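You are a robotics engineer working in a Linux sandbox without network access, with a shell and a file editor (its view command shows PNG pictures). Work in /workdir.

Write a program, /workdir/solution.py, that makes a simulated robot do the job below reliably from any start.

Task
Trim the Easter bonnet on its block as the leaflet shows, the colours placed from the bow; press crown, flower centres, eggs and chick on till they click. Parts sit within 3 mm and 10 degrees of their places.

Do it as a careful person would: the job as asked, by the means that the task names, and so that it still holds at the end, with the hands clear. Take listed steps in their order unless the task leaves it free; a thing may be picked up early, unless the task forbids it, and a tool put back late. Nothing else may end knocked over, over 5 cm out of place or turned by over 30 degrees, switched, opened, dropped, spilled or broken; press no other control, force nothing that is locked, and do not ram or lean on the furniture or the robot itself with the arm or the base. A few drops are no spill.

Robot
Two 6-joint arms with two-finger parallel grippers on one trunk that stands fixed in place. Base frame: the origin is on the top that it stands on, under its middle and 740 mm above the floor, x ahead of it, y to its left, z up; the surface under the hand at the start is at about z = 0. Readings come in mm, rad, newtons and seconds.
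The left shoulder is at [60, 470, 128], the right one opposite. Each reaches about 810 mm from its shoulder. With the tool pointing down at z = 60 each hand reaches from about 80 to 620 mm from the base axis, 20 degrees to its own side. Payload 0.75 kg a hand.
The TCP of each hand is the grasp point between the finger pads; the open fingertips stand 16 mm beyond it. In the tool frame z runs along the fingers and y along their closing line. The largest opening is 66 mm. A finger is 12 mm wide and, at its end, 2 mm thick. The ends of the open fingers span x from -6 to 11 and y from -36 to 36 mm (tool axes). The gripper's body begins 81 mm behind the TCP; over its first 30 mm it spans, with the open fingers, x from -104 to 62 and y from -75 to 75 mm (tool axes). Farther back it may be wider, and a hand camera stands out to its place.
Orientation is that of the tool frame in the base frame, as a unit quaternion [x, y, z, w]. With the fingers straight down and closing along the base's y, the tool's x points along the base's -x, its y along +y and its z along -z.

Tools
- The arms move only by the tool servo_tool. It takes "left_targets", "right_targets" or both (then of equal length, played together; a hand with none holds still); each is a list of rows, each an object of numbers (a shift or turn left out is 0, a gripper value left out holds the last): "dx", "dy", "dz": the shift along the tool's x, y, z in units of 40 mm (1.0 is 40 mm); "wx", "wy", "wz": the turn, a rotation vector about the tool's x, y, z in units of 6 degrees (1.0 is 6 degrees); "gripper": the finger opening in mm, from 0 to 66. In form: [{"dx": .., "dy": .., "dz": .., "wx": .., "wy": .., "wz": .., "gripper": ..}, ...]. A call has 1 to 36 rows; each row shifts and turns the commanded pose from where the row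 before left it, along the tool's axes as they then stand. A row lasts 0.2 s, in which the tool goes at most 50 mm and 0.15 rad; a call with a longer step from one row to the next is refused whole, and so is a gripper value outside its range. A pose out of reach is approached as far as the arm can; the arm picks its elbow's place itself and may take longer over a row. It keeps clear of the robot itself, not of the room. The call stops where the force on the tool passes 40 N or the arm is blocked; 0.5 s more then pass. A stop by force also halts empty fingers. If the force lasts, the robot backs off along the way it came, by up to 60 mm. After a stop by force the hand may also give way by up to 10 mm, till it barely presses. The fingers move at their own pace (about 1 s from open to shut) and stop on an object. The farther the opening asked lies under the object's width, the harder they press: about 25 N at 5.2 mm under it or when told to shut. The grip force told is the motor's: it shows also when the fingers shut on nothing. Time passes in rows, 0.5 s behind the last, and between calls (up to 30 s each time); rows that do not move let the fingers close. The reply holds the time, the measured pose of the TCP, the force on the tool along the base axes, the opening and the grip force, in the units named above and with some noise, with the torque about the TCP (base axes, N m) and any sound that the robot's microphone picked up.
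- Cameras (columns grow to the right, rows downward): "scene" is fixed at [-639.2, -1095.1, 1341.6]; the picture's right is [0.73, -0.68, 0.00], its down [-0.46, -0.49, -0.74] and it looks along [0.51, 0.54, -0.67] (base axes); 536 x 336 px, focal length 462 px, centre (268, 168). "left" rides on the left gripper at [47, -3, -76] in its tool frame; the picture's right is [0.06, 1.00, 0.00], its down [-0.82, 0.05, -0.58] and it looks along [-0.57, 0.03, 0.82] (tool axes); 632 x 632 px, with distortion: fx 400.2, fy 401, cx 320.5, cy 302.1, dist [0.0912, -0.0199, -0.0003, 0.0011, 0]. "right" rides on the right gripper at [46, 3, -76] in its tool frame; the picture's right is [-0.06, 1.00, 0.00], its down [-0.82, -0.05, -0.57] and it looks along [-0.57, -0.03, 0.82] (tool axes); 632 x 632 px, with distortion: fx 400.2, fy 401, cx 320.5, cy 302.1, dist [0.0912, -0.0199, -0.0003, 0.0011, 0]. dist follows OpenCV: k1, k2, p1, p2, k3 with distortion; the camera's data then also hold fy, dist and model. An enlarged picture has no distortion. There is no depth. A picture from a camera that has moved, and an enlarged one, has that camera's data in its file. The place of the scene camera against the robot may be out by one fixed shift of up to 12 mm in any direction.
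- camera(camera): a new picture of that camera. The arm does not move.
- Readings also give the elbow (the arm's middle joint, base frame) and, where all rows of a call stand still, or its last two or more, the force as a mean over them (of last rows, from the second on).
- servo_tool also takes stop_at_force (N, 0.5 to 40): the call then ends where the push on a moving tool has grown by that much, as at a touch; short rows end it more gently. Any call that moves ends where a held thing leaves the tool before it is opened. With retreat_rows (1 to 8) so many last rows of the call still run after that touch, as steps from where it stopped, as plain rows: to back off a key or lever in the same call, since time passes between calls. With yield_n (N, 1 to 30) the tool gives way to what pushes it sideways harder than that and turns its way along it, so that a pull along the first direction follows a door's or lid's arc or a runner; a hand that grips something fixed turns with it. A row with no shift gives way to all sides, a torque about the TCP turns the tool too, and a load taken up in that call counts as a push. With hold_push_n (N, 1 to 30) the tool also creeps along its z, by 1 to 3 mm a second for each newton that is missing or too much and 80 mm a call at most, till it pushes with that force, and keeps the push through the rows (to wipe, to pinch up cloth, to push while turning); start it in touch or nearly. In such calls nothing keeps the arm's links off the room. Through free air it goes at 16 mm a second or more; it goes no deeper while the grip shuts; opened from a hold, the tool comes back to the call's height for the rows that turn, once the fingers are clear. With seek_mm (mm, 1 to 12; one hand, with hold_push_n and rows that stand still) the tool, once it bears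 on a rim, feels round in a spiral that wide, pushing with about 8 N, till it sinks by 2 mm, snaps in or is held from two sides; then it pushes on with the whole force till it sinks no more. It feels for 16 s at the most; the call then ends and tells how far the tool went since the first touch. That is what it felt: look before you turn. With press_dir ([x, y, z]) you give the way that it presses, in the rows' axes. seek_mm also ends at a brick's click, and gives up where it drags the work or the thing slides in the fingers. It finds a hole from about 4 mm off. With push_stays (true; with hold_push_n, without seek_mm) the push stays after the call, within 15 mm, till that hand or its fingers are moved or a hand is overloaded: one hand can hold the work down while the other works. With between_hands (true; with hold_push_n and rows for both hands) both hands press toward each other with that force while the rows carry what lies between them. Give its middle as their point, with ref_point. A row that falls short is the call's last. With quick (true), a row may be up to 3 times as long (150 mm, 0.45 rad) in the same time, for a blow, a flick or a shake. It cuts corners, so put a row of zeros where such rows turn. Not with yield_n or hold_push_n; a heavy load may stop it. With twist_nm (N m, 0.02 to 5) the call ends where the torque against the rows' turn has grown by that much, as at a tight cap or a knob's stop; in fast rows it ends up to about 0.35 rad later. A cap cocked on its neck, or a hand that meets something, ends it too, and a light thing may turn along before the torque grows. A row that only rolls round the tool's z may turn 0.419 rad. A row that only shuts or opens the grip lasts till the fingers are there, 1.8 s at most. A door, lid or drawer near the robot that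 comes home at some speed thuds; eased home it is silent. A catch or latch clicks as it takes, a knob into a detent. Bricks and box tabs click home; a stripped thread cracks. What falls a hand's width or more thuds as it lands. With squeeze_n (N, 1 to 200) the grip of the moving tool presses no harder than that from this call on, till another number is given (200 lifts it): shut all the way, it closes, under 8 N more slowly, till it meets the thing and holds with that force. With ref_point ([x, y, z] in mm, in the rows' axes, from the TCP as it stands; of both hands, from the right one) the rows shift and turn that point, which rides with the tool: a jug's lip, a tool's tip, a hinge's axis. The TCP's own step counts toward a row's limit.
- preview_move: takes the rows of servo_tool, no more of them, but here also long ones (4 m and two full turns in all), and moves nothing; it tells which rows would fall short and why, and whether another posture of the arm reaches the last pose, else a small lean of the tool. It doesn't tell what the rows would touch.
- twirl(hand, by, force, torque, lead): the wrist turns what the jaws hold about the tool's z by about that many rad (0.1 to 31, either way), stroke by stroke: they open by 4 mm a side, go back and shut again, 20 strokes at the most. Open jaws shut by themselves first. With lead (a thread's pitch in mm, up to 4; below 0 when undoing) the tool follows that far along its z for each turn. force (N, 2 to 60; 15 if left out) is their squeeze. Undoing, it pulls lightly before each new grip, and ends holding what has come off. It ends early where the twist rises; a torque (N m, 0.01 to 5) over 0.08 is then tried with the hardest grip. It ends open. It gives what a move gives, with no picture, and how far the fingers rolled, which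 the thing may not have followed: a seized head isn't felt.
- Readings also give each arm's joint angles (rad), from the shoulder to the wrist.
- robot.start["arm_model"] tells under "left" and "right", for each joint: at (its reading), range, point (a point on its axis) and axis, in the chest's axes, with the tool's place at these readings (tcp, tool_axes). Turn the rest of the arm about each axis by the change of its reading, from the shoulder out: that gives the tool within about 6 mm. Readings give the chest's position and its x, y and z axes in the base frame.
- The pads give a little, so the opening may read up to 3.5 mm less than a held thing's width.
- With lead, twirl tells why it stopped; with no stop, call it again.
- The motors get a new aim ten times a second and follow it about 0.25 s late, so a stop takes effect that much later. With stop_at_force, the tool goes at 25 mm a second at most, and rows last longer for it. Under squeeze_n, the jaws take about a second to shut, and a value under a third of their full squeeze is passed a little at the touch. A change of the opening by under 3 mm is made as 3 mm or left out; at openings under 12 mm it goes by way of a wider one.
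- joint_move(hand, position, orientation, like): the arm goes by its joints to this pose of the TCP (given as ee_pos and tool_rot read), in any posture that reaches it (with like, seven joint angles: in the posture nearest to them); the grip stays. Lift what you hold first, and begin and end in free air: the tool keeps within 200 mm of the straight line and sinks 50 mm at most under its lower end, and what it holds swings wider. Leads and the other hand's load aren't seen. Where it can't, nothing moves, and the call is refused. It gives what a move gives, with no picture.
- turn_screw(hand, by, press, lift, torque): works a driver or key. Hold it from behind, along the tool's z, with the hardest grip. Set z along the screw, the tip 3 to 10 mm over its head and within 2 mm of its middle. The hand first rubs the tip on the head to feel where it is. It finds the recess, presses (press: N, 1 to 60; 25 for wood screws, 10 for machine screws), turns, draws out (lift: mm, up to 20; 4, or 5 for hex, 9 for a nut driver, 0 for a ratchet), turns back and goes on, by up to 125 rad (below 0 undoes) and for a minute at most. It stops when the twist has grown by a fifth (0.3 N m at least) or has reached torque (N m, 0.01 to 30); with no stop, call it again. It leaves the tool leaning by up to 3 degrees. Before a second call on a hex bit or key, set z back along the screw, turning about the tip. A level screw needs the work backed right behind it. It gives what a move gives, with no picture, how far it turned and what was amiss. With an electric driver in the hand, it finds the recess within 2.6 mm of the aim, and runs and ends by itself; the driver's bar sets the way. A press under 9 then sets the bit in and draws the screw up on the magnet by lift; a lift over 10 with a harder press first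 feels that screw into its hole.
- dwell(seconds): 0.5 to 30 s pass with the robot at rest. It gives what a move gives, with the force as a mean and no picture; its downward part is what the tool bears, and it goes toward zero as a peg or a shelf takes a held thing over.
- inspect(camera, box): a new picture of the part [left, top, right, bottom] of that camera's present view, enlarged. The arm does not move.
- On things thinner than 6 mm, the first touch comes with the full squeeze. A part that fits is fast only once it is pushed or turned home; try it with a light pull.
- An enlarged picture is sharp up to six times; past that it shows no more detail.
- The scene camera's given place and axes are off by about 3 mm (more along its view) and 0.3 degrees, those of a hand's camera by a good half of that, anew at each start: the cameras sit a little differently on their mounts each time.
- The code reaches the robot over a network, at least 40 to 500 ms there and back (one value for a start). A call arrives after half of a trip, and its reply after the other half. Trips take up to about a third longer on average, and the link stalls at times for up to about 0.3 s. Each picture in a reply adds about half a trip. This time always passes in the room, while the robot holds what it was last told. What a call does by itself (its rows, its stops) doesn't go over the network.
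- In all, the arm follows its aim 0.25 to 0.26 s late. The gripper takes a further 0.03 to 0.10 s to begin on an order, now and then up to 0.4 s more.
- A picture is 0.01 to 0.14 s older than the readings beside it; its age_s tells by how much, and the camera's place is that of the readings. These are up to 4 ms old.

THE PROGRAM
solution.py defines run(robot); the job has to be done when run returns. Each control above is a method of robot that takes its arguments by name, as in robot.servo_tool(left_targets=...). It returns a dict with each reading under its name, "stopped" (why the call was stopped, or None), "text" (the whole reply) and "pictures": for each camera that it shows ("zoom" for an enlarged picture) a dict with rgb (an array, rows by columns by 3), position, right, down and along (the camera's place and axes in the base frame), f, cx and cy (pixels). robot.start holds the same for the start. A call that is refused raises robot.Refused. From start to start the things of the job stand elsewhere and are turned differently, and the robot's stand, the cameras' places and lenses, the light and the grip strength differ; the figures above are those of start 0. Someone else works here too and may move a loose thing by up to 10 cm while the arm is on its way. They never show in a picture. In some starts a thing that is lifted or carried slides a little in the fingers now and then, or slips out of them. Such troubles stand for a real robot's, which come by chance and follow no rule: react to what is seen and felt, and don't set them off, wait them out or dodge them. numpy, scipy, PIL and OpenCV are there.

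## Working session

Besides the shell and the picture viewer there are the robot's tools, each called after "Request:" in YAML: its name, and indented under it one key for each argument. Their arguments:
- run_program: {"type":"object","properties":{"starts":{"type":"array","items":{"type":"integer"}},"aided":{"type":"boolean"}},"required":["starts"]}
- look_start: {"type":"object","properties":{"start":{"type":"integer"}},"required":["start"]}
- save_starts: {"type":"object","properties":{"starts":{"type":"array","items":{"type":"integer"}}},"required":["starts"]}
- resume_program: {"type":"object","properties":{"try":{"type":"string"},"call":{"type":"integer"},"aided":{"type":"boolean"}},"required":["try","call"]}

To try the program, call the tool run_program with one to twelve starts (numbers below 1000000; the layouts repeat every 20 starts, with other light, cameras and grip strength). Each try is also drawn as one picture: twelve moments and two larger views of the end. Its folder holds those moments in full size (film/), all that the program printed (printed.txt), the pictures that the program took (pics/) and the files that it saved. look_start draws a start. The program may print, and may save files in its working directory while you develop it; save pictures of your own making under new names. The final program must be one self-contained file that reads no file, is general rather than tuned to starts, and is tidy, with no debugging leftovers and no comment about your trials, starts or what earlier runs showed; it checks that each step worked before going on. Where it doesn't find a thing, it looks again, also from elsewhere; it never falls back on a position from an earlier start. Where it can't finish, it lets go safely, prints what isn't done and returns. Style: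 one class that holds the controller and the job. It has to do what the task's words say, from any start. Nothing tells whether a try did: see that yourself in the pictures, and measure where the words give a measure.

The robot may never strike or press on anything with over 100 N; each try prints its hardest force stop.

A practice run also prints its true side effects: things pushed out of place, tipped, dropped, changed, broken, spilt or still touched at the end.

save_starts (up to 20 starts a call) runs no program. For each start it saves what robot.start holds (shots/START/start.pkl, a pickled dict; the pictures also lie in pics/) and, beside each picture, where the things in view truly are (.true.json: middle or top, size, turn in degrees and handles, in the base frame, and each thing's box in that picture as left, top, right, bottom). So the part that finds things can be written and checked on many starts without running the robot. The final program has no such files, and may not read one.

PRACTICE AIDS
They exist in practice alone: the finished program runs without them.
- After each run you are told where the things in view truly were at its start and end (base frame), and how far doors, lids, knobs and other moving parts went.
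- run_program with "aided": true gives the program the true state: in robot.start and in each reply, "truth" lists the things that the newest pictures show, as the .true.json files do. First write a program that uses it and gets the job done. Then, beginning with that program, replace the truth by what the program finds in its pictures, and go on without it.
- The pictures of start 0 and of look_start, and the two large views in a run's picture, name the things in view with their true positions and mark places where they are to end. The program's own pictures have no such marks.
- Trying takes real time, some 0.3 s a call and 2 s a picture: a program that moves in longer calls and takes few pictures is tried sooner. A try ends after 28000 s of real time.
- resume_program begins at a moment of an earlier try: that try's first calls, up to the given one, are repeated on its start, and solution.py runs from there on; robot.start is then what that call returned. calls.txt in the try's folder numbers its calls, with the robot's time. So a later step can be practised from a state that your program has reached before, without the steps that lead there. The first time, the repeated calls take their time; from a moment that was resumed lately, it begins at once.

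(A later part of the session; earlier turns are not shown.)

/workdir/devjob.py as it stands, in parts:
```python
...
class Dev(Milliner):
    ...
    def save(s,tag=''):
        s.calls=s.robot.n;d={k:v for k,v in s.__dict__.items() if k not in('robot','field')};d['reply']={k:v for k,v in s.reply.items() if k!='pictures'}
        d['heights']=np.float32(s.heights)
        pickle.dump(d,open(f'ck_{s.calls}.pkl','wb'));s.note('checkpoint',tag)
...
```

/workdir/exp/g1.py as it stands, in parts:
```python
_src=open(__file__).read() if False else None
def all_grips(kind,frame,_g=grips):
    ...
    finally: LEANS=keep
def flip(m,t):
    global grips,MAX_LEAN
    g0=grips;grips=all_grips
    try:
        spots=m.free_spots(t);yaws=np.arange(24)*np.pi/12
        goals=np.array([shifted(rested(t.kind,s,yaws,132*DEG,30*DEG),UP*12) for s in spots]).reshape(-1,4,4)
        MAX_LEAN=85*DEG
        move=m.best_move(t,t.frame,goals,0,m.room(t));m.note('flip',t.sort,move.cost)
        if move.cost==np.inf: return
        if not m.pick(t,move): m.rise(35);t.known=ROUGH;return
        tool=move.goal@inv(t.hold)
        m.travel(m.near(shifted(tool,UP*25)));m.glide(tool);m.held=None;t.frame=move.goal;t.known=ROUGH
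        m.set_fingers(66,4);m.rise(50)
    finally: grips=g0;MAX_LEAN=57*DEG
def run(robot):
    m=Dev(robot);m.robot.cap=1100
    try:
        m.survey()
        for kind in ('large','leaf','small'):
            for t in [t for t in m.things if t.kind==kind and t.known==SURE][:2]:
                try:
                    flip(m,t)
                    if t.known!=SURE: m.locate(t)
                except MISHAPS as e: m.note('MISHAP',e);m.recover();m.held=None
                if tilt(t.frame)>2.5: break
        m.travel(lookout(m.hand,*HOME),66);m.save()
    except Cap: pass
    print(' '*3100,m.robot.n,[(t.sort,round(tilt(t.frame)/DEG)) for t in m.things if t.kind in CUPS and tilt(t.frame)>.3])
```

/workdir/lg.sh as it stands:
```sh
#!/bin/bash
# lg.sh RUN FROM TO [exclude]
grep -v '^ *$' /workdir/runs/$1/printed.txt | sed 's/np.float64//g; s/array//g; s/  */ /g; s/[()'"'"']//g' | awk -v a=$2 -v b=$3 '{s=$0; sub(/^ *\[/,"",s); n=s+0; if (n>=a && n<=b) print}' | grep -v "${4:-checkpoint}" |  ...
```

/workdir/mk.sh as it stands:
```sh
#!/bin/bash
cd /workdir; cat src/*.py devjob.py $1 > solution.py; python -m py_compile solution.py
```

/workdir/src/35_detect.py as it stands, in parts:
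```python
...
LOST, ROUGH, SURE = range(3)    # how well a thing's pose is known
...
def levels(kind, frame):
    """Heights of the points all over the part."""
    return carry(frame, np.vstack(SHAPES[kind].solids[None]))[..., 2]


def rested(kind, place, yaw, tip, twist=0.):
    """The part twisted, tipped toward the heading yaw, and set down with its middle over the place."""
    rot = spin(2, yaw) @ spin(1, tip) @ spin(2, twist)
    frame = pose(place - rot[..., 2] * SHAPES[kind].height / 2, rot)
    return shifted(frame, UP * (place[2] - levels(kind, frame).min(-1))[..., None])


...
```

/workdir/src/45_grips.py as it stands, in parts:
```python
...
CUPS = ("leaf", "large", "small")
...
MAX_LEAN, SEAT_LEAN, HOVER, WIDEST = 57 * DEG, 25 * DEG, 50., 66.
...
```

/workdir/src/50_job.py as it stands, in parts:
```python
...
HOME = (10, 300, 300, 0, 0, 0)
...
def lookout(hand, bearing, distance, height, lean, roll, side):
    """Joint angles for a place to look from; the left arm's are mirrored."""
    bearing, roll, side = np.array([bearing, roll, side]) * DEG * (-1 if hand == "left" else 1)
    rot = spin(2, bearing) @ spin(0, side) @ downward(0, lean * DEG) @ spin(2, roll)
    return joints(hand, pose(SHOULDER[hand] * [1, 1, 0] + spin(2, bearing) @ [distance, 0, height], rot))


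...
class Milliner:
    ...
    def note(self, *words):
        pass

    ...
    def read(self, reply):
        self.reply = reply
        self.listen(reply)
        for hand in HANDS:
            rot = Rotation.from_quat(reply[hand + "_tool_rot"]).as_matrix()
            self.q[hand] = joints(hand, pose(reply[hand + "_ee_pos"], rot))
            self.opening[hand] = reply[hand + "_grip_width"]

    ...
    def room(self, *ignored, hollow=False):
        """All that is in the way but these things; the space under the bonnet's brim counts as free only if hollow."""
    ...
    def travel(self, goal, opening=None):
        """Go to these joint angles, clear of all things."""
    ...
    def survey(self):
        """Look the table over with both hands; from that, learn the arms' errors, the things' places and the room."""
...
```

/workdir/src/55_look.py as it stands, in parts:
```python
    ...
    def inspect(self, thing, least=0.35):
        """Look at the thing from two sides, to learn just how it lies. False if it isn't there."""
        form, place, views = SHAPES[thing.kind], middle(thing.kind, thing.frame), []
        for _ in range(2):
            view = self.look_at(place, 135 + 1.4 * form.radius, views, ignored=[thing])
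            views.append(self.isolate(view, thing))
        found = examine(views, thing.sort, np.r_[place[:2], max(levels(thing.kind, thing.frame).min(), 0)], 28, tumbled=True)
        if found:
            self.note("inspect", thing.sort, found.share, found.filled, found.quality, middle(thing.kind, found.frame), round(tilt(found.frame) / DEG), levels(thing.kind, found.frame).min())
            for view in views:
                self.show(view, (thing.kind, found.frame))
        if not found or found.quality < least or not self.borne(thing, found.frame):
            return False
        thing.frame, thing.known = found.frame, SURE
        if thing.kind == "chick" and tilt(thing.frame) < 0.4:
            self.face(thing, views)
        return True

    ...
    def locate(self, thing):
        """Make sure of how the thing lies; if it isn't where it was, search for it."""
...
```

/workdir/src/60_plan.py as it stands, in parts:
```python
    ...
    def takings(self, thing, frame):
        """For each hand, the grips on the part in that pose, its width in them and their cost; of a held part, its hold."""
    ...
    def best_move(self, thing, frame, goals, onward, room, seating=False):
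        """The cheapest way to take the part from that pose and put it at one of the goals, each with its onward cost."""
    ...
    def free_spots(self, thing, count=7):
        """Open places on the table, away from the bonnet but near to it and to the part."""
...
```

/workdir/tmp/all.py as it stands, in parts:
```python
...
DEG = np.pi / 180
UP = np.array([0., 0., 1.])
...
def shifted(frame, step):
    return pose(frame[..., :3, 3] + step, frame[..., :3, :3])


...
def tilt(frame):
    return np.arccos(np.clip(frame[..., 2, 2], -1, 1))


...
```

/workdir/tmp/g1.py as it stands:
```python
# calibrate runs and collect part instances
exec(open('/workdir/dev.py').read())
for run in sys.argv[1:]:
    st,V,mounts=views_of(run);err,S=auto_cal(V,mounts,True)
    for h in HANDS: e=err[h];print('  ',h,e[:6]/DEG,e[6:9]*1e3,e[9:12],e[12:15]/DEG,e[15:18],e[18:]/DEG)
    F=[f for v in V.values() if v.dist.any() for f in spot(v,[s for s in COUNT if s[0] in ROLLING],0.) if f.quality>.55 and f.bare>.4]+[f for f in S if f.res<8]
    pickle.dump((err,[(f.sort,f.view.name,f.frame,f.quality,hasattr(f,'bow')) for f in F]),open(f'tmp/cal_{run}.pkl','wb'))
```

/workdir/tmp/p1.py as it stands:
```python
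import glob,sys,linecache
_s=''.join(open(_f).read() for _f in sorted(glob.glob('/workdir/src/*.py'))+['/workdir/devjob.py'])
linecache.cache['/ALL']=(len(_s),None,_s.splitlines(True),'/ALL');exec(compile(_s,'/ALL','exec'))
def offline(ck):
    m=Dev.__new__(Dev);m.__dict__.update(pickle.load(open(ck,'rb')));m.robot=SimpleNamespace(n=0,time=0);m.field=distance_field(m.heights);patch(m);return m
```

Request:
run_program:
  starts: [1,4,6,9]
  aided: true

```text
start 1: the program ran to its end; ended at 165 s after 55 calls; force stops 0; side effects: none; picture: runs/052_start1/film.png
truly, at the start (base frame, mm): wooden hat block middle [333.0, 22.0, 34.0], turned -109.0 degrees; bonnet brim middle [273.0, 273.0, 13.0], turned 158.0 degrees; lilac hatband middle [484.0, 201.0, 7.0], turned 101.0 degrees; yarn nest middle [496.0, 314.0, 7.0], turned 171.0 degrees; felt leaf ring middle [232.0, -133.0, 6.0], turned -94.0 degrees; large pink flower middle [404.0, -320.0, 9.0], turned -6.0 degrees; small purple flower middle [444.0, -392.0, 9.0], turned 35.0 degrees; felt leaf ring middle [215.0, -341.0, 6.0], turned -99.0 degrees; large lilac flower middle [292.0, -342.0, 9.0], turned 165.0 degrees; small white flower middle [154.0, -62.0, 9.0], turned -121.0 degrees; felt leaf ring middle [141.0, -223.0, 6.0], turned 149.0 degrees; large purple flower middle [307.0, -158.0, 9.0], turned -5.0 degrees; small pink flower middle [283.0, -244.0, 9.0], turned -179.0 degrees; bonnet crown middle [480.0, 63.0, 26.0], turned -98.0 degrees; felt chick middle [480.0, 393.0, 12.0], turned 7.0 degrees; flower centre middle [419.0, 244.0, 8.0], turned -168.0 degrees
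truly, at the end (base frame, mm): wooden hat block middle [333.0, 22.0, 34.0], turned -109.0 degrees; bonnet brim middle [273.0, 273.0, 13.0], turned 158.0 degrees; lilac hatband middle [484.0, 201.0, 7.0], turned 101.0 degrees; yarn nest middle [496.0, 314.0, 7.0], turned 171.0 degrees; felt leaf ring middle [232.0, -133.0, 6.0], turned -94.0 degrees; large pink flower middle [404.0, -320.0, 9.0], turned -6.0 degrees; small purple flower middle [444.0, -392.0, 9.0], turned 35.0 degrees; felt leaf ring middle [215.0, -341.0, 6.0], turned -99.0 degrees; large lilac flower middle [292.0, -342.0, 9.0], turned 165.0 degrees; small white flower middle [154.0, -62.0, 9.0], turned -121.0 degrees; felt leaf ring middle [141.0, -223.0, 6.0], turned 149.0 degrees; large purple flower middle [307.0, -158.0, 9.0], turned -5.0 degrees; small pink flower middle [283.0, -244.0, 9.0], turned -179.0 degrees; bonnet crown middle [480.0, 63.0, 26.0], turned -98.0 degrees; felt chick middle [480.0, 393.0, 12.0], turned 7.0 degrees; flower centre middle [419.0, 244.0, 8.0], turned -168.0 degrees
                                                                                                                                                                                                                                                                                                                                                                                                                                                                                                                                                                                                                                                                                                                                                                                                                                                                                                                                                                                                                                                                                                                                                                                                                                                                                                                                                          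                                                                                                                                                                                                                                                                                                                                                                                                                                                                                                                                                                                                                                                                                                                                                                                                                                                                                                                                                                                                                                                                                                                                                                                                                                    55 []

start 4: the program ran to its end; ended at 176 s after 55 calls; force stops 0; side effects: none; picture: runs/052_start4/film.png
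truly, at the start (base frame, mm): wooden hat block middle [332.0, 36.0, 34.0], turned -90.0 degrees; bonnet brim middle [200.0, 257.0, 13.0], turned -99.0 degrees; lilac hatband middle [484.0, 205.0, 7.0], turned 79.0 degrees; yarn nest middle [377.0, 357.0, 7.0], turned 118.0 degrees; felt leaf ring middle [331.0, -113.0, 6.0], turned -102.0 degrees; large pink flower middle [63.0, -131.0, 9.0], turned -43.0 degrees; small purple flower middle [285.0, -260.0, 9.0], turned -68.0 degrees; felt leaf ring middle [212.0, -219.0, 6.0], turned -93.0 degrees; large lilac flower middle [190.0, -38.0, 9.0], turned -82.0 degrees; small white flower middle [398.0, -329.0, 9.0], turned 76.0 degrees; felt leaf ring middle [124.0, -332.0, 6.0], turned 143.0 degrees; large purple flower middle [354.0, -215.0, 9.0], turned 102.0 degrees; small pink flower middle [410.0, -137.0, 9.0], turned -87.0 degrees; bonnet crown middle [469.0, 93.0, 26.0], turned -100.0 degrees; felt chick middle [375.0, 176.0, 12.0], turned -3.0 degrees; blue felt egg middle [296.0, -345.0, 12.0], turned 63.0 degrees
truly, at the end (base frame, mm): wooden hat block middle [332.0, 36.0, 34.0], turned -90.0 degrees; bonnet brim middle [200.0, 257.0, 13.0], turned -99.0 degrees; lilac hatband middle [484.0, 205.0, 7.0], turned 79.0 degrees; yarn nest middle [377.0, 357.0, 7.0], turned 118.0 degrees; felt leaf ring middle [331.0, -113.0, 6.0], turned -102.0 degrees; large pink flower middle [63.0, -131.0, 9.0], turned -43.0 degrees; small purple flower middle [285.0, -260.0, 9.0], turned -68.0 degrees; felt leaf ring middle [212.0, -219.0, 6.0], turned -93.0 degrees; large lilac flower middle [190.0, -38.0, 9.0], turned -82.0 degrees; small white flower middle [398.0, -329.0, 9.0], turned 76.0 degrees; felt leaf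 ring middle [124.0, -332.0, 6.0], turned 143.0 degrees; large purple flower middle [354.0, -215.0, 9.0], turned 102.0 degrees; small pink flower middle [410.0, -137.0, 9.0], turned -87.0 degrees; bonnet crown middle [469.0, 93.0, 26.0], turned -100.0 degrees; felt chick middle [375.0, 176.0, 12.0], turned -3.0 degrees; flower centre middle [524.0, -98.0, 8.0], turned 6.0 degrees
                                                                                                                                                                                                                                                                                                                                                                                                                                                                                                                                                                                                                                                                                                                                                                                                                                                                                                                                                                                                                                                                                                                                                                                                                                                                                                                                                                                                                                                                                                                                                                                                                                                                                                                                                                                                                                                                                                                                                                                                                                                                                                 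                                                                                                                                                                                                                                                                                                                                                                                                                                                                                             55 []

start 6: the program ran to its end; ended at 168 s after 55 calls; force stops 0; side effects: none; picture: runs/052_start6/film.png
truly, at the start (base frame, mm): wooden hat block middle [349.0, 139.0, 34.0], turned -91.0 degrees; bonnet brim middle [287.0, 353.0, 13.0], turned -82.0 degrees; lilac hatband middle [465.0, 303.0, 7.0], turned -100.0 degrees; yarn nest middle [463.0, 429.0, 7.0], turned -148.0 degrees; felt leaf ring middle [107.0, -204.0, 6.0], turned 101.0 degrees; large pink flower middle [275.0, -89.0, 9.0], turned -86.0 degrees; small purple flower middle [352.0, -124.0, 9.0], turned -12.0 degrees; felt leaf ring middle [184.0, -49.0, 6.0], turned 91.0 degrees; large lilac flower middle [197.0, -145.0, 9.0], turned -41.0 degrees; small white flower middle [425.0, 17.0, 9.0], turned -60.0 degrees; felt leaf ring middle [214.0, 72.0, 6.0], turned -89.0 degrees; large purple flower middle [340.0, -8.0, 9.0], turned -47.0 degrees; small pink flower middle [423.0, -81.0, 9.0], turned 56.0 degrees; bonnet crown middle [487.0, 210.0, 26.0], turned -91.0 degrees; felt chick middle [358.0, 551.0, 12.0], turned -15.0 degrees; flower centre middle [482.0, -3.0, 18.0], turned 111.0 degrees
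truly, at the end (base frame, mm): wooden hat block middle [349.0, 139.0, 34.0], turned -91.0 degrees; bonnet brim middle [287.0, 353.0, 13.0], turned -82.0 degrees; lilac hatband middle [465.0, 303.0, 7.0], turned -100.0 degrees; yarn nest middle [463.0, 429.0, 7.0], turned -148.0 degrees; felt leaf ring middle [107.0, -204.0, 6.0], turned 101.0 degrees; large pink flower middle [275.0, -89.0, 9.0], turned -86.0 degrees; small purple flower middle [352.0, -124.0, 9.0], turned -12.0 degrees; felt leaf ring middle [184.0, -49.0, 6.0], turned 91.0 degrees; large lilac flower middle [197.0, -145.0, 9.0], turned -41.0 degrees; small white flower middle [425.0, 17.0, 9.0], turned -60.0 degrees; felt leaf ring middle [214.0, 72.0, 6.0], turned -89.0 degrees; large purple flower middle [340.0, -8.0, 9.0], turned -47.0 degrees; small pink flower middle [423.0, -81.0, 9.0], turned 56.0 degrees; bonnet crown middle [487.0, 210.0, 26.0], turned -91.0 degrees; felt chick middle [358.0, 551.0, 12.0], turned -15.0 degrees; flower centre middle [482.0, -3.0, 18.0], turned 111.0 degrees
                                                                                                                                                                                                                                                                                                                                                                                                                                                                                                                                                                                                                                                                                                                                                                                                                                                                                                                                                                                                                                                                                                                                                                                                                                                                                                                                                               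                                                                                                                                                                                                                                                                                                                                                                                                                                                                                                                                                                                                                                                                                                                                                                                                                                                                                                                                                                                                                                                                                                                                                                                                                               55 []

start 9: the program ran to its end; ended at 192 s after 55 calls; force stops 0; side effects: none; picture: runs/052_start9/film.png
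truly, at the start (base frame, mm): wooden hat block middle [319.0, 23.0, 34.0], turned -96.0 degrees; bonnet brim middle [151.0, 236.0, 13.0], turned 172.0 degrees; lilac hatband middle [321.0, 207.0, 7.0], turned 48.0 degrees; yarn nest middle [426.0, 386.0, 7.0], turned 77.0 degrees; felt leaf ring middle [144.0, 66.0, 6.0], turned -104.0 degrees; large pink flower middle [44.0, -112.0, 9.0], turned -96.0 degrees; small purple flower middle [206.0, -276.0, 9.0], turned 21.0 degrees; felt leaf ring middle [102.0, -30.0, 6.0], turned 88.0 degrees; large lilac flower middle [390.0, -233.0, 9.0], turned -32.0 degrees; small white flower middle [278.0, -256.0, 9.0], turned -132.0 degrees; felt leaf ring middle [234.0, -361.0, 6.0], turned 33.0 degrees; large purple flower middle [358.0, -125.0, 9.0], turned 80.0 degrees; small pink flower middle [336.0, -362.0, 9.0], turned -37.0 degrees; bonnet crown middle [487.0, 83.0, 26.0], turned -83.0 degrees; felt chick middle [376.0, 470.0, 12.0], turned 122.0 degrees; flower centre middle [499.0, 292.0, 8.0], turned -49.0 degrees
truly, at the end (base frame, mm): wooden hat block middle [319.0, 23.0, 34.0], turned -96.0 degrees; bonnet brim middle [151.0, 236.0, 13.0], turned 172.0 degrees; lilac hatband middle [321.0, 207.0, 7.0], turned 48.0 degrees; yarn nest middle [426.0, 386.0, 7.0], turned 77.0 degrees; felt leaf ring middle [144.0, 66.0, 6.0], turned -104.0 degrees; large pink flower middle [44.0, -112.0, 9.0], turned -96.0 degrees; small purple flower middle [206.0, -276.0, 9.0], turned 21.0 degrees; felt leaf ring middle [102.0, -30.0, 6.0], turned 88.0 degrees; large lilac flower middle [390.0, -233.0, 9.0], turned -32.0 degrees; small white flower middle [278.0, -256.0, 9.0], turned -132.0 degrees; felt leaf ring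 middle [234.0, -361.0, 6.0], turned 33.0 degrees; large purple flower middle [358.0, -125.0, 9.0], turned 80.0 degrees; small pink flower middle [336.0, -362.0, 9.0], turned -37.0 degrees; bonnet crown middle [487.0, 83.0, 26.0], turned -83.0 degrees; felt chick middle [376.0, 470.0, 12.0], turned 122.0 degrees; flower centre middle [499.0, 292.0, 8.0], turned -49.0 degrees
                                                                                                                                                                                                                                                                                                                                                                                                                                                                                                                                                                                                                                                                                                                                                                                                                                                                                                                                                                                                                                                                                                                                                                                                                                                                                                                                                                                                                                                                                                                                                                                                                                                                                                                                                                                                                                                                                                                                                                                                                                                                                                      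                                                                                                                                                                                                                                                                                                                                                                                                                                                                                        55 []
```

```bash
cd /workdir && grep flip runs/052_start4/printed.txt | head -3; cat > tmp/t.py <<'EOF'
exec(open('/workdir/tmp/p1.py').read());exec(open('/workdir/exp/g1.py').read())
m=offline(glob.glob('/workdir/runs/052_start4/ck_*')[0])
grips=all_grips;MAX_LEAN=85*DEG
for t in m.things:
  if t.kind in CUPS:
    spots=m.free_spots(t);yaws=np.arange(24)*np.pi/12
    print(t.sort,[round(c.min(),1) for _,_,c in m.takings(t,t.frame).values()],end=' ')
    for tip,up in ((132,12),(132,40),(122,25),(115,12)):
        goals=np.array([shifted(rested(t.kind,s,yaws,tip*DEG,30*DEG),UP*up) for s in spots]).reshape(-1,4,4)
        print(round(m.best_move(t,t.frame,goals,0,m.room(t)).cost,1),end=' ')
    print()
EOF
python tmp/t.py
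```

```text
[54 144s r] flip ('large', 'pink') inf
[54 144s r] flip ('large', 'lilac') inf
[54 144s r] flip ('leaf', 'green') inf
('large', 'pink') [np.float64(3.5), np.float64(2.7)] inf inf inf inf 
('large', 'lilac') [np.float64(5.2), np.float64(2.6)] inf inf inf inf 
('large', 'purple') [np.float64(inf), np.float64(2.6)] inf inf inf inf 
('small', 'purple') [np.float64(inf), np.float64(3.0)] inf inf inf inf 
('small', 'white') [np.float64(inf), np.float64(2.9)] inf 36.4 31.6 30.6 
('small', 'pink') [np.float64(26.0), np.float64(3.6)] inf 38.2 32.5 31.4 
('leaf', 'green') [np.float64(4.2), np.float64(3.0)] inf inf inf inf 
('leaf', 'green') [np.float64(inf), np.float64(9.4)] inf inf inf inf 
('leaf', 'green') [np.float64(inf), np.float64(29.4)] inf inf inf inf 
```

```bash
cd /workdir && sed -i 's/((132,12),(132,40),(122,25),(115,12))/((132,70),(140,85),(146,95),(155,110))/; s/MAX_LEAN=85/MAX_LEAN=110/' tmp/t.py && python tmp/t.py
```

```text
('large', 'pink') [np.float64(3.5), np.float64(2.7)] inf inf inf inf 
('large', 'lilac') [np.float64(5.2), np.float64(2.6)] inf inf inf inf 
('large', 'purple') [np.float64(inf), np.float64(2.6)] 13.0 18.1 51.9 inf 
('small', 'purple') [np.float64(inf), np.float64(3.0)] 40.3 inf inf inf 
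('small', 'white') [np.float64(inf), np.float64(2.9)] 32.5 33.8 34.9 37.4 
('small', 'pink') [np.float64(26.0), np.float64(3.6)] 33.2 34.5 35.6 37.5 
('leaf', 'green') [np.float64(4.2), np.float64(3.0)] 12.9 20.8 inf inf 
('leaf', 'green') [np.float64(inf), np.float64(9.4)] inf inf inf inf 
('leaf', 'green') [np.float64(inf), np.float64(29.4)] inf inf inf inf 
```

```bash
cd /workdir && python - <<'EOF'
s=open('exp/g1.py').read()
s=s.replace("goals=np.array([shifted(rested(t.kind,s,yaws,132*DEG,30*DEG),UP*12) for s in spots])","goals=np.array([shifted(rested(t.kind,s,yaws,136*DEG,30*DEG),UP*78) for s in spots])").replace('MAX_LEAN=85','MAX_LEAN=110').replace("t.known==SURE][:2]","t.known==SURE]").replace("if move.cost==np.inf","if move.cost>45")
open('exp/g1.py','w').write(s)
EOF
./mk.sh exp/g1.py
```

```text
(no output)
```

Request:
run_program:
  starts: [1,4,9]
  aided: true

```text
start 1: the program ran to its end; ended at 280 s after 98 calls; force stops 0; side effects: none; picture: runs/053_start1/film.png
truly, at the start (base frame, mm): wooden hat block middle [333.0, 22.0, 34.0], turned -109.0 degrees; bonnet brim middle [273.0, 273.0, 13.0], turned 158.0 degrees; lilac hatband middle [484.0, 201.0, 7.0], turned 101.0 degrees; yarn nest middle [496.0, 314.0, 7.0], turned 171.0 degrees; felt leaf ring middle [232.0, -133.0, 6.0], turned -94.0 degrees; large pink flower middle [404.0, -320.0, 9.0], turned -6.0 degrees; small purple flower middle [444.0, -392.0, 9.0], turned 35.0 degrees; felt leaf ring middle [215.0, -341.0, 6.0], turned -99.0 degrees; large lilac flower middle [292.0, -342.0, 9.0], turned 165.0 degrees; small white flower middle [154.0, -62.0, 9.0], turned -121.0 degrees; felt leaf ring middle [141.0, -223.0, 6.0], turned 149.0 degrees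; large purple flower middle [307.0, -158.0, 9.0], turned -5.0 degrees; small pink flower middle [283.0, -244.0, 9.0], turned -179.0 degrees; bonnet crown middle [480.0, 63.0, 26.0], turned -98.0 degrees; felt chick middle [480.0, 393.0, 12.0], turned 7.0 degrees; flower centre middle [419.0, 244.0, 8.0], turned -168.0 degrees
truly, at the end (base frame, mm): wooden hat block middle [333.0, 22.0, 34.0], turned -109.0 degrees; bonnet brim middle [273.0, 273.0, 13.0], turned 158.0 degrees; lilac hatband middle [484.0, 201.0, 7.0], turned 101.0 degrees; yarn nest middle [496.0, 314.0, 7.0], turned 171.0 degrees; felt leaf ring middle [232.0, -133.0, 6.0], turned -94.0 degrees; large pink flower middle [404.0, -320.0, 9.0], turned -6.0 degrees; small purple flower middle [444.0, -392.0, 9.0], turned 35.0 degrees; felt leaf ring middle [215.0, -341.0, 6.0], turned -99.0 degrees; large lilac flower middle [292.0, -342.0, 9.0], turned 165.0 degrees; small white flower middle [154.0, -62.0, 9.0], turned -121.0 degrees; felt leaf ring middle [141.0, -223.0, 6.0], turned 149.0 degrees; large purple flower middle [307.0, -158.0, 9.0], turned -5.0 degrees; small pink flower middle [316.0, -293.0, 9.0], turned -180.0 degrees; bonnet crown middle [480.0, 63.0, 26.0], turned -98.0 degrees; felt chick middle [480.0, 393.0, 12.0], turned 7.0 degrees; flower centre middle [419.0, 244.0, 8.0], turned -168.0 degrees
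                                                                                                                                                                                                                                                                                                                                                                                                                                                                                                                                                                                                                                                                                                                                                                                                                                                                                                                                                                                                                                                                                                                                                                                                                                                                                                                                                                                                                                                                                                                                                                                                                                                                                                                                                                                                                                                                                                                                                                                                                                                                                                                                                                                                                                                                                                                                                                                                                                                                                                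                                                                                              98 []

start 4: the program ran to its end; ended at 455 s after 154 calls; force stops 0; side effects: none; picture: runs/053_start4/film.png
truly, at the start (base frame, mm): wooden hat block middle [332.0, 36.0, 34.0], turned -90.0 degrees; bonnet brim middle [200.0, 257.0, 13.0], turned -99.0 degrees; lilac hatband middle [484.0, 205.0, 7.0], turned 79.0 degrees; yarn nest middle [377.0, 357.0, 7.0], turned 118.0 degrees; felt leaf ring middle [331.0, -113.0, 6.0], turned -102.0 degrees; large pink flower middle [63.0, -131.0, 9.0], turned -43.0 degrees; small purple flower middle [285.0, -260.0, 9.0], turned -68.0 degrees; felt leaf ring middle [212.0, -219.0, 6.0], turned -93.0 degrees; large lilac flower middle [190.0, -38.0, 9.0], turned -82.0 degrees; small white flower middle [398.0, -329.0, 9.0], turned 76.0 degrees; felt leaf ring middle [124.0, -332.0, 6.0], turned 143.0 degrees; large purple flower middle [354.0, -215.0, 9.0], turned 102.0 degrees; small pink flower middle [410.0, -137.0, 9.0], turned -87.0 degrees; bonnet crown middle [469.0, 93.0, 26.0], turned -100.0 degrees; felt chick middle [375.0, 176.0, 12.0], turned -3.0 degrees; blue felt egg middle [296.0, -345.0, 12.0], turned 63.0 degrees
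truly, at the end (base frame, mm): wooden hat block middle [332.0, 36.0, 34.0], turned -90.0 degrees; bonnet brim middle [200.0, 257.0, 13.0], turned -99.0 degrees; lilac hatband middle [484.0, 205.0, 7.0], turned 79.0 degrees; yarn nest middle [377.0, 357.0, 7.0], turned 118.0 degrees; felt leaf ring middle [331.0, -113.0, 6.0], turned -102.0 degrees; large pink flower middle [63.0, -131.0, 9.0], turned -43.0 degrees; small purple flower middle [285.0, -260.0, 9.0], turned -68.0 degrees; felt leaf ring middle [212.0, -219.0, 6.0], turned -93.0 degrees; large lilac flower middle [190.0, -38.0, 9.0], turned -82.0 degrees; small white flower middle [134.0, 79.0, 9.0], turned 46.0 degrees; felt leaf ring middle [124.0, -332.0, 6.0], turned 143.0 degrees; large purple flower middle [354.0, -215.0, 9.0], turned 102.0 degrees; small pink flower middle [399.0, -122.0, 9.0], turned -157.0 degrees; bonnet crown middle [469.0, 93.0, 26.0], turned -100.0 degrees; felt chick middle [375.0, 176.0, 12.0], turned -3.0 degrees; flower centre middle [524.0, -98.0, 8.0], turned 6.0 degrees
                                                                                                                                                                                                                                                                                                                                                                                                                                                                                                                                                                                                                                                                                                                                                                                                                                                                                                                                                                                                                                                                                                                                                                                                                                                                                                                                                              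                                                                                                                                                                                                                                                                                                                                                                                                                                                                                                                                                                                                                                                                                                                                                                                                                                                                                                                                                                                                                                                                                                                                                                                                                               154 []

start 9: the program ran to its end; ended at 367 s after 108 calls; force stops 0; side effects: none; picture: runs/053_start9/film.png
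truly, at the start (base frame, mm): wooden hat block middle [319.0, 23.0, 34.0], turned -96.0 degrees; bonnet brim middle [151.0, 236.0, 13.0], turned 172.0 degrees; lilac hatband middle [321.0, 207.0, 7.0], turned 48.0 degrees; yarn nest middle [426.0, 386.0, 7.0], turned 77.0 degrees; felt leaf ring middle [144.0, 66.0, 6.0], turned -104.0 degrees; large pink flower middle [44.0, -112.0, 9.0], turned -96.0 degrees; small purple flower middle [206.0, -276.0, 9.0], turned 21.0 degrees; felt leaf ring middle [102.0, -30.0, 6.0], turned 88.0 degrees; large lilac flower middle [390.0, -233.0, 9.0], turned -32.0 degrees; small white flower middle [278.0, -256.0, 9.0], turned -132.0 degrees; felt leaf ring middle [234.0, -361.0, 6.0], turned 33.0 degrees; large purple flower middle [358.0, -125.0, 9.0], turned 80.0 degrees; small pink flower middle [336.0, -362.0, 9.0], turned -37.0 degrees; bonnet crown middle [487.0, 83.0, 26.0], turned -83.0 degrees; felt chick middle [376.0, 470.0, 12.0], turned 122.0 degrees; flower centre middle [499.0, 292.0, 8.0], turned -49.0 degrees
truly, at the end (base frame, mm): wooden hat block middle [319.0, 23.0, 34.0], turned -96.0 degrees; bonnet brim middle [151.0, 236.0, 13.0], turned 172.0 degrees; lilac hatband middle [321.0, 207.0, 7.0], turned 48.0 degrees; yarn nest middle [426.0, 386.0, 7.0], turned 77.0 degrees; felt leaf ring middle [144.0, 66.0, 6.0], turned -104.0 degrees; large pink flower middle [44.0, -112.0, 9.0], turned -96.0 degrees; small purple flower middle [176.0, -59.0, 9.0], turned 0.0 degrees; felt leaf ring middle [102.0, -30.0, 6.0], turned 88.0 degrees; large lilac flower middle [390.0, -233.0, 9.0], turned -32.0 degrees; small white flower middle [418.0, -59.0, 9.0], turned 139.0 degrees; felt leaf ring middle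 [234.0, -361.0, 6.0], turned 33.0 degrees; large purple flower middle [358.0, -125.0, 9.0], turned 80.0 degrees; small pink flower middle [336.0, -362.0, 9.0], turned -37.0 degrees; bonnet crown middle [487.0, 83.0, 26.0], turned -83.0 degrees; felt chick middle [376.0, 470.0, 12.0], turned 122.0 degrees; flower centre middle [499.0, 292.0, 8.0], turned -49.0 degrees
                                                                                                                                                                                                                                                                                                                                                                                                                                                                                                                                                                                                                                                                                                                                                                                                                                                                                                                                                                                                                                                                                                                                                                                                                                                                                                                                                                                                                                                                                                                                                                                                                                                                                                                                                                                                                                                                                                                                                                                                                                                                                                             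                                                                                                                                                                                                                                                                                                                                                                                                                                                       108 [(('small', 'purple'), 37)]
```

```bash
cd /workdir && ./lg.sh 053_start4 50 160 "settled\|route\|checkpoint\|searched" | head -50
```

```text
[54 144s r] flip large, pink inf
[54 144s r] flip large, lilac inf
[54 144s r] flip large, purple 14.55
[56 177s r] refit large 0.78 0.99 [-0.53 -0.65 -0.58 -0.42 -0.02 0.11] 0.98 0
[65 196s r] refit large 0.4 0.99 [-0.11 -0.4 0.11 -0.26 -0.09 0.51] 1.0 0
[71 218s r] inspect large, purple 0.93 0.99 0.93 [ 355.54 -215.73 8.95] 0 0.39
[71 218s r] flip leaf, green 14.52
[73 227s r] refit leaf 0.63 0.98 [ 0.03 -1.61 -0.28 -0.53 0.21 -0.09] 0.94 0
[76 231s r] refit leaf 0.53 0.98 [-0.2 -0.25 0.25 -0.05 0.9 0.08] 0.88 1
[79 235s r] refit leaf 0.41 0.97 [-0.02 -0.09 0.4 0.22 0.19 -0.15] 0.9 1
[79 235s r] not down -0.53
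[85 255s r] inspect leaf, green 0.93 0.99 0.91 [ 213.18 -219.13 6.26] 0 0.21
[85 255s r] flip leaf, green inf
[85 255s r] flip leaf, green inf
[85 255s r] flip small, purple 50.55
[85 255s r] flip small, white 28.47
[87 263s r] refit small 0.96 0.98 [-0.73 -0.6 -0.94 -0.69 0.29 0.09] 0.99 0
[95 280s r] refit small 0.96 0.98 [-0.29 -0.48 -0.11 0.06 0.15 0.16] 0.99 0
[99 284s r] refit small 0.98 0.98 [-0.02 -0.24 -0.07 -0.09 0.02 -0.05] 0.99 0
[100 286s r] gripped small 0.59 31.8 33.0 [0.48 1.63 0.58]
[102 288s r] hold 0.96 0.98 [ 0.32 0.1 -0.11 0.44 -0.27 0.28] 31.8
 [106] TEXT [heard: thud] [heard]
[112 329s r] inspect small, white 0.41 0.86 0.35 [135.84 76.48 27.58] 170 17.49
[114 337s r] sweep small, white small, 0.73, [135., 79., 9.], 10
[118 349s r] inspect small, white 0.85 1.0 0.85 [134.78 78.78 8.62] 1 0.0
[118 349s r] flip small, pink 29.6
[120 356s r] refit small 0.96 0.96 [-0.41 -0.31 -0.35 -0.41 -0.2 -0.25] 0.99 0
[128 372s r] refit small 0.98 0.97 [-0.11 -0.38 0.26 -0.1 0.15 0.05] 0.99 0
[132 377s r] refit small 0.95 0.97 [-0.01 0.02 -0.19 -0.14 0.1 -0.03] 0.99 0
[133 378s r] gripped small -0.02 31.8 33.1 [1.41 3.35 0.66]
[135 381s r] hold 0.96 0.96 [ 0.87 0.37 0.57 -0.01 -0.02 -0.39] 31.8
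 [140] TEXT [heard: thud] [heard]
[146 425s r] inspect small, pink 0.27 0.75 0.19 [ 400.99 -127.37 34.61] 177 26.23
[148 430s r] sweep small, pink small, 0.84, [ 401., -122., 9.], 1
[153 446s r] inspect small, pink 0.96 0.97 0.91 [ 400.47 -122.34 9.11] 0 0.58
 154 []
```

```bash
cd /workdir && python - <<'EOF'
s=open('exp/g1.py').read()
s=s.replace("m=Dev(robot);m.robot.cap=1100","m=Dev(robot,CK) if CK else Dev(robot);m.robot.cap=1100;rf=m.refit;m.refit=lambda t:rf(t) or True")
s=s.replace("        m.survey()\n","        CK or m.survey()\n").replace("('large','leaf','small')","('large','leaf')")
s=s.replace("goals=np.array([shifted(rested(t.kind,s,yaws,136*DEG,30*DEG),UP*78) for s in spots]).reshape(-1,4,4)","goals=np.array([shifted(rested(t.kind,s,yaws,a*DEG,30*DEG),UP*h) for s in spots for a,h in ((136,70),(146,90),(155,105))]).reshape(-1,4,4);later=np.tile(np.repeat([40,20,0],24),len(spots))")
s=s.replace("m.best_move(t,t.frame,goals,0,m.room(t));m.note('flip',t.sort,move.cost)","m.best_move(t,t.frame,goals,later,m.room(t));m.note('flip',t.sort,move.cost,move.cost<99 and tilt(move.goal)/DEG)").replace("move.cost>45","move.cost>85")
s=s.replace("t.frame=move.goal;t.known","t.frame=shifted(move.goal,-UP*levels(t.kind,move.goal).min());t.known")
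s=s.replace("m.travel(lookout(m.hand,*HOME),66);m.save()","m.travel(lookout(m.hand,*HOME),66);del m.refit;m.save()")
s=s.replace("_src=open(__file__).read() if False else None","CK=None")
s=s.replace("                try:\n                    flip(m,t)\n                    if t.known!=SURE: m.locate(t)\n","                try:\n                  for _ in range(2):\n                    if tilt(t.frame)<.3: flip(m,t)\n                    if t.known!=SURE: m.locate(t)\n")
open('exp/g1.py','w').write(s)
EOF
./mk.sh exp/g1.py
```

```text
(no output)
```

Request:
run_program:
  starts: [4,9]
  aided: true

```text
start 4: the program ran to its end; ended at 169 s after 55 calls; force stops 0; side effects: none; picture: runs/054_start4/film.png
truly, at the start (base frame, mm): wooden hat block middle [332.0, 36.0, 34.0], turned -90.0 degrees; bonnet brim middle [200.0, 257.0, 13.0], turned -99.0 degrees; lilac hatband middle [484.0, 205.0, 7.0], turned 79.0 degrees; yarn nest middle [377.0, 357.0, 7.0], turned 118.0 degrees; felt leaf ring middle [331.0, -113.0, 6.0], turned -102.0 degrees; large pink flower middle [63.0, -131.0, 9.0], turned -43.0 degrees; small purple flower middle [285.0, -260.0, 9.0], turned -68.0 degrees; felt leaf ring middle [212.0, -219.0, 6.0], turned -93.0 degrees; large lilac flower middle [190.0, -38.0, 9.0], turned -82.0 degrees; small white flower middle [398.0, -329.0, 9.0], turned 76.0 degrees; felt leaf ring middle [124.0, -332.0, 6.0], turned 143.0 degrees; large purple flower middle [354.0, -215.0, 9.0], turned 102.0 degrees; small pink flower middle [410.0, -137.0, 9.0], turned -87.0 degrees; bonnet crown middle [469.0, 93.0, 26.0], turned -100.0 degrees; felt chick middle [375.0, 176.0, 12.0], turned -3.0 degrees; blue felt egg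 middle [296.0, -345.0, 12.0], turned 63.0 degrees
truly, at the end (base frame, mm): wooden hat block middle [332.0, 36.0, 34.0], turned -90.0 degrees; bonnet brim middle [200.0, 257.0, 13.0], turned -99.0 degrees; lilac hatband middle [484.0, 205.0, 7.0], turned 79.0 degrees; yarn nest middle [377.0, 357.0, 7.0], turned 118.0 degrees; felt leaf ring middle [331.0, -113.0, 6.0], turned -102.0 degrees; large pink flower middle [63.0, -131.0, 9.0], turned -43.0 degrees; small purple flower middle [285.0, -260.0, 9.0], turned -68.0 degrees; felt leaf ring middle [212.0, -219.0, 6.0], turned -93.0 degrees; large lilac flower middle [190.0, -38.0, 9.0], turned -82.0 degrees; small white flower middle [398.0, -329.0, 9.0], turned 76.0 degrees; felt leaf ring middle [124.0, -332.0, 6.0], turned 143.0 degrees; large purple flower middle [354.0, -215.0, 9.0], turned 102.0 degrees; small pink flower middle [410.0, -137.0, 9.0], turned -87.0 degrees; bonnet crown middle [469.0, 93.0, 26.0], turned -100.0 degrees; felt chick middle [375.0, 176.0, 12.0], turned -3.0 degrees; flower centre middle [524.0, -98.0, 8.0], turned 6.0 degrees
                                                                                                                                                                                                                                                                                                                                                                                                                                                                                                                                                                                                                                                                                                                                                                                                                                                                                                                                                                                                                                                                                                                                                                                                                                                                                                          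                                                                                                                                                                                                                                                                                                                                                                                                                                                                                                                                                                                                                                                                                                                                                                                                                                                                                                                                                                                                                                                                                                                                                                                                                                                                                    55 []

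start 9: the program ran to its end; ended at 192 s after 55 calls; force stops 0; side effects: none; picture: runs/054_start9/film.png
truly, at the start (base frame, mm): wooden hat block middle [319.0, 23.0, 34.0], turned -96.0 degrees; bonnet brim middle [151.0, 236.0, 13.0], turned 172.0 degrees; lilac hatband middle [321.0, 207.0, 7.0], turned 48.0 degrees; yarn nest middle [426.0, 386.0, 7.0], turned 77.0 degrees; felt leaf ring middle [144.0, 66.0, 6.0], turned -104.0 degrees; large pink flower middle [44.0, -112.0, 9.0], turned -96.0 degrees; small purple flower middle [206.0, -276.0, 9.0], turned 21.0 degrees; felt leaf ring middle [102.0, -30.0, 6.0], turned 88.0 degrees; large lilac flower middle [390.0, -233.0, 9.0], turned -32.0 degrees; small white flower middle [278.0, -256.0, 9.0], turned -132.0 degrees; felt leaf ring middle [234.0, -361.0, 6.0], turned 33.0 degrees; large purple flower middle [358.0, -125.0, 9.0], turned 80.0 degrees; small pink flower middle [336.0, -362.0, 9.0], turned -37.0 degrees; bonnet crown middle [487.0, 83.0, 26.0], turned -83.0 degrees; felt chick middle [376.0, 470.0, 12.0], turned 122.0 degrees; flower centre middle [499.0, 292.0, 8.0], turned -49.0 degrees
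truly, at the end (base frame, mm): wooden hat block middle [319.0, 23.0, 34.0], turned -96.0 degrees; bonnet brim middle [151.0, 236.0, 13.0], turned 172.0 degrees; lilac hatband middle [321.0, 207.0, 7.0], turned 48.0 degrees; yarn nest middle [426.0, 386.0, 7.0], turned 77.0 degrees; felt leaf ring middle [144.0, 66.0, 6.0], turned -104.0 degrees; large pink flower middle [44.0, -112.0, 9.0], turned -96.0 degrees; small purple flower middle [206.0, -276.0, 9.0], turned 21.0 degrees; felt leaf ring middle [102.0, -30.0, 6.0], turned 88.0 degrees; large lilac flower middle [390.0, -233.0, 9.0], turned -32.0 degrees; small white flower middle [278.0, -256.0, 9.0], turned -132.0 degrees; felt leaf ring middle [234.0, -361.0, 6.0], turned 33.0 degrees; large purple flower middle [358.0, -125.0, 9.0], turned 80.0 degrees; small pink flower middle [336.0, -362.0, 9.0], turned -37.0 degrees; bonnet crown middle [487.0, 83.0, 26.0], turned -83.0 degrees; felt chick middle [376.0, 470.0, 12.0], turned 122.0 degrees; flower centre middle [499.0, 292.0, 8.0], turned -49.0 degrees
                                                                                                                                                                                                                                                                                                                                                                                                                                                                                                                                                                                                                                                                                                                                                                                                                                                                                                                                                                                                                                                                                                                                                                                                                                                                                                                                                                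                                                                                                                                                                                                                                                                                                                                                                                                                                                                                                                                                                                                                                                                                                                                                                                                                                                                                                                                                                                                                                                                                                                                                                                                                              55 []
```

```bash
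cd /workdir && cat > tmp/t.py <<'EOF'
exec(open('/workdir/tmp/p1.py').read());exec(open('/workdir/exp/g1.py').read())
grips=all_grips;MAX_LEAN=110*DEG
for s in (1,4,6,9):
  m=offline(glob.glob(f'/workdir/runs/052_start{s}/ck_*')[0])
  for t in m.things:
   if t.kind in ('large','leaf'):
    spots=m.free_spots(t);yaws=np.arange(24)*np.pi/12;o=[]
    for tip,up in ((132,75),(140,90),(146,105),(155,120)):
        goals=np.array([shifted(rested(t.kind,s,yaws,tip*DEG,30*DEG),UP*up) for s in spots]).reshape(-1,4,4)
        o.append(float(round(m.best_move(t,t.frame,goals,0,m.room(t)).cost,1)))
    if min(o)<99: print(s,t.sort,o)
EOF
python tmp/t.py
```

```text
1 ('large', 'purple') [33.6, 72.3, inf, inf]
1 ('leaf', 'green') [14.6, 16.0, 16.9, 47.1]
1 ('leaf', 'green') [13.4, 15.1, 16.0, inf]
1 ('large', 'pink') [10.9, 13.2, 14.2, inf]
1 ('leaf', 'green') [28.8, inf, inf, inf]
4 ('large', 'purple') [12.8, 14.4, 15.5, 50.4]
4 ('leaf', 'green') [12.5, 14.3, 15.2, inf]
6 ('large', 'purple') [18.9, 49.3, 50.3, 80.7]
6 ('large', 'lilac') [11.6, 13.4, 14.4, inf]
6 ('large', 'pink') [12.2, 14.2, 15.4, inf]
6 ('leaf', 'green') [15.1, 17.0, 18.1, inf]
9 ('large', 'lilac') [26.3, inf, inf, inf]
```

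```bash
cd /workdir && sed -i 's/((136,70),(146,90),(155,105))/((132,75),(140,90),(146,105))/; s/\[40,20,0\]/[10,5,0]/' exp/g1.py && ./mk.sh exp/g1.py
```

```text
(no output)
```

Request:
run_program:
  starts: [1,6]
  aided: true

```text
start 1: the program ran to its end; ended at 355 s after 127 calls; force stops 0; side effects: none; picture: runs/055_start1/film.png
truly, at the start (base frame, mm): wooden hat block middle [333.0, 22.0, 34.0], turned -109.0 degrees; bonnet brim middle [273.0, 273.0, 13.0], turned 158.0 degrees; lilac hatband middle [484.0, 201.0, 7.0], turned 101.0 degrees; yarn nest middle [496.0, 314.0, 7.0], turned 171.0 degrees; felt leaf ring middle [232.0, -133.0, 6.0], turned -94.0 degrees; large pink flower middle [404.0, -320.0, 9.0], turned -6.0 degrees; small purple flower middle [444.0, -392.0, 9.0], turned 35.0 degrees; felt leaf ring middle [215.0, -341.0, 6.0], turned -99.0 degrees; large lilac flower middle [292.0, -342.0, 9.0], turned 165.0 degrees; small white flower middle [154.0, -62.0, 9.0], turned -121.0 degrees; felt leaf ring middle [141.0, -223.0, 6.0], turned 149.0 degrees; large purple flower middle [307.0, -158.0, 9.0], turned -5.0 degrees; small pink flower middle [283.0, -244.0, 9.0], turned -179.0 degrees; bonnet crown middle [480.0, 63.0, 26.0], turned -98.0 degrees; felt chick middle [480.0, 393.0, 12.0], turned 7.0 degrees; flower centre middle [419.0, 244.0, 8.0], turned -168.0 degrees
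truly, at the end (base frame, mm): wooden hat block middle [333.0, 22.0, 34.0], turned -109.0 degrees; bonnet brim middle [273.0, 273.0, 13.0], turned 158.0 degrees; lilac hatband middle [484.0, 201.0, 7.0], turned 101.0 degrees; yarn nest middle [496.0, 314.0, 7.0], turned 171.0 degrees; felt leaf ring middle [232.0, -131.0, 6.0], turned -96.0 degrees; large pink flower middle [404.0, -320.0, 9.0], turned -6.0 degrees; small purple flower middle [444.0, -392.0, 9.0], turned 35.0 degrees; felt leaf ring middle [215.0, -341.0, 6.0], turned -99.0 degrees; large lilac flower middle [292.0, -342.0, 9.0], turned 165.0 degrees; small white flower middle [154.0, -62.0, 9.0], turned -121.0 degrees; felt leaf ring middle [182.0, 98.0, 6.0], turned -47.0 degrees; large purple flower middle [418.0, -259.0, 9.0], turned 46.0 degrees; small pink flower middle [283.0, -244.0, 9.0], turned -179.0 degrees; bonnet crown middle [480.0, 63.0, 26.0], turned -98.0 degrees; felt chick middle [480.0, 393.0, 12.0], turned 7.0 degrees; flower centre middle [419.0, 244.0, 8.0], turned -168.0 degrees
                                                                                                                                                                                                                                                                                                                                                                                                                                                                                                                                                                                                                                                                                                                                                                                                                                                                                                                                                                                                                                                                                                                                                                                                                                                                                                                                                            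                                                                                                                                                                                                                                                                                                                                                                                                                                                                                                                                                                                                                                                                                                                                                                                                                                                                                                                                                                                                                                                                                                                                                                             127 [(('large', 'purple'), 180), (('leaf', 'green'), 180)]

start 6: the program ran to its end; ended at 397 s after 138 calls; force stops 0; side effects: none; picture: runs/055_start6/film.png
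truly, at the start (base frame, mm): wooden hat block middle [349.0, 139.0, 34.0], turned -91.0 degrees; bonnet brim middle [287.0, 353.0, 13.0], turned -82.0 degrees; lilac hatband middle [465.0, 303.0, 7.0], turned -100.0 degrees; yarn nest middle [463.0, 429.0, 7.0], turned -148.0 degrees; felt leaf ring middle [107.0, -204.0, 6.0], turned 101.0 degrees; large pink flower middle [275.0, -89.0, 9.0], turned -86.0 degrees; small purple flower middle [352.0, -124.0, 9.0], turned -12.0 degrees; felt leaf ring middle [184.0, -49.0, 6.0], turned 91.0 degrees; large lilac flower middle [197.0, -145.0, 9.0], turned -41.0 degrees; small white flower middle [425.0, 17.0, 9.0], turned -60.0 degrees; felt leaf ring middle [214.0, 72.0, 6.0], turned -89.0 degrees; large purple flower middle [340.0, -8.0, 9.0], turned -47.0 degrees; small pink flower middle [423.0, -81.0, 9.0], turned 56.0 degrees; bonnet crown middle [487.0, 210.0, 26.0], turned -91.0 degrees; felt chick middle [358.0, 551.0, 12.0], turned -15.0 degrees; flower centre middle [482.0, -3.0, 18.0], turned 111.0 degrees
truly, at the end (base frame, mm): wooden hat block middle [349.0, 139.0, 34.0], turned -91.0 degrees; bonnet brim middle [287.0, 353.0, 13.0], turned -82.0 degrees; lilac hatband middle [465.0, 303.0, 7.0], turned -100.0 degrees; yarn nest middle [463.0, 429.0, 7.0], turned -148.0 degrees; felt leaf ring middle [267.0, -186.0, 6.0], turned -102.0 degrees; large pink flower middle [275.0, -89.0, 9.0], turned -86.0 degrees; small purple flower middle [352.0, -124.0, 9.0], turned -12.0 degrees; felt leaf ring middle [184.0, -49.0, 6.0], turned 91.0 degrees; large lilac flower middle [122.0, -115.0, 9.0], turned 165.0 degrees; small white flower middle [425.0, 17.0, 9.0], turned -60.0 degrees; felt leaf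 ring middle [214.0, 72.0, 6.0], turned -89.0 degrees; large purple flower middle [354.0, 7.0, 9.0], turned -118.0 degrees; small pink flower middle [423.0, -81.0, 9.0], turned 56.0 degrees; bonnet crown middle [487.0, 210.0, 26.0], turned -91.0 degrees; felt chick middle [358.0, 551.0, 12.0], turned -15.0 degrees; flower centre middle [482.0, -3.0, 18.0], turned 111.0 degrees
                                                                                                                                                                                                                                                                                                                                                                                                                                                                                                                                                                                                                                                                                                                                                                                                                                                                                                                                                                                                                                                                                                                                                                                                                                                                                                                                                                                                                                                                                                                                                                                                                                                                                                                                                                                                                                                                                                                                                                                                                                                                                                    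                                                                                                                                                                                                                                                                                                                                                                                                                                      138 [(('large', 'lilac'), 175), (('leaf', 'green'), 179)]
```

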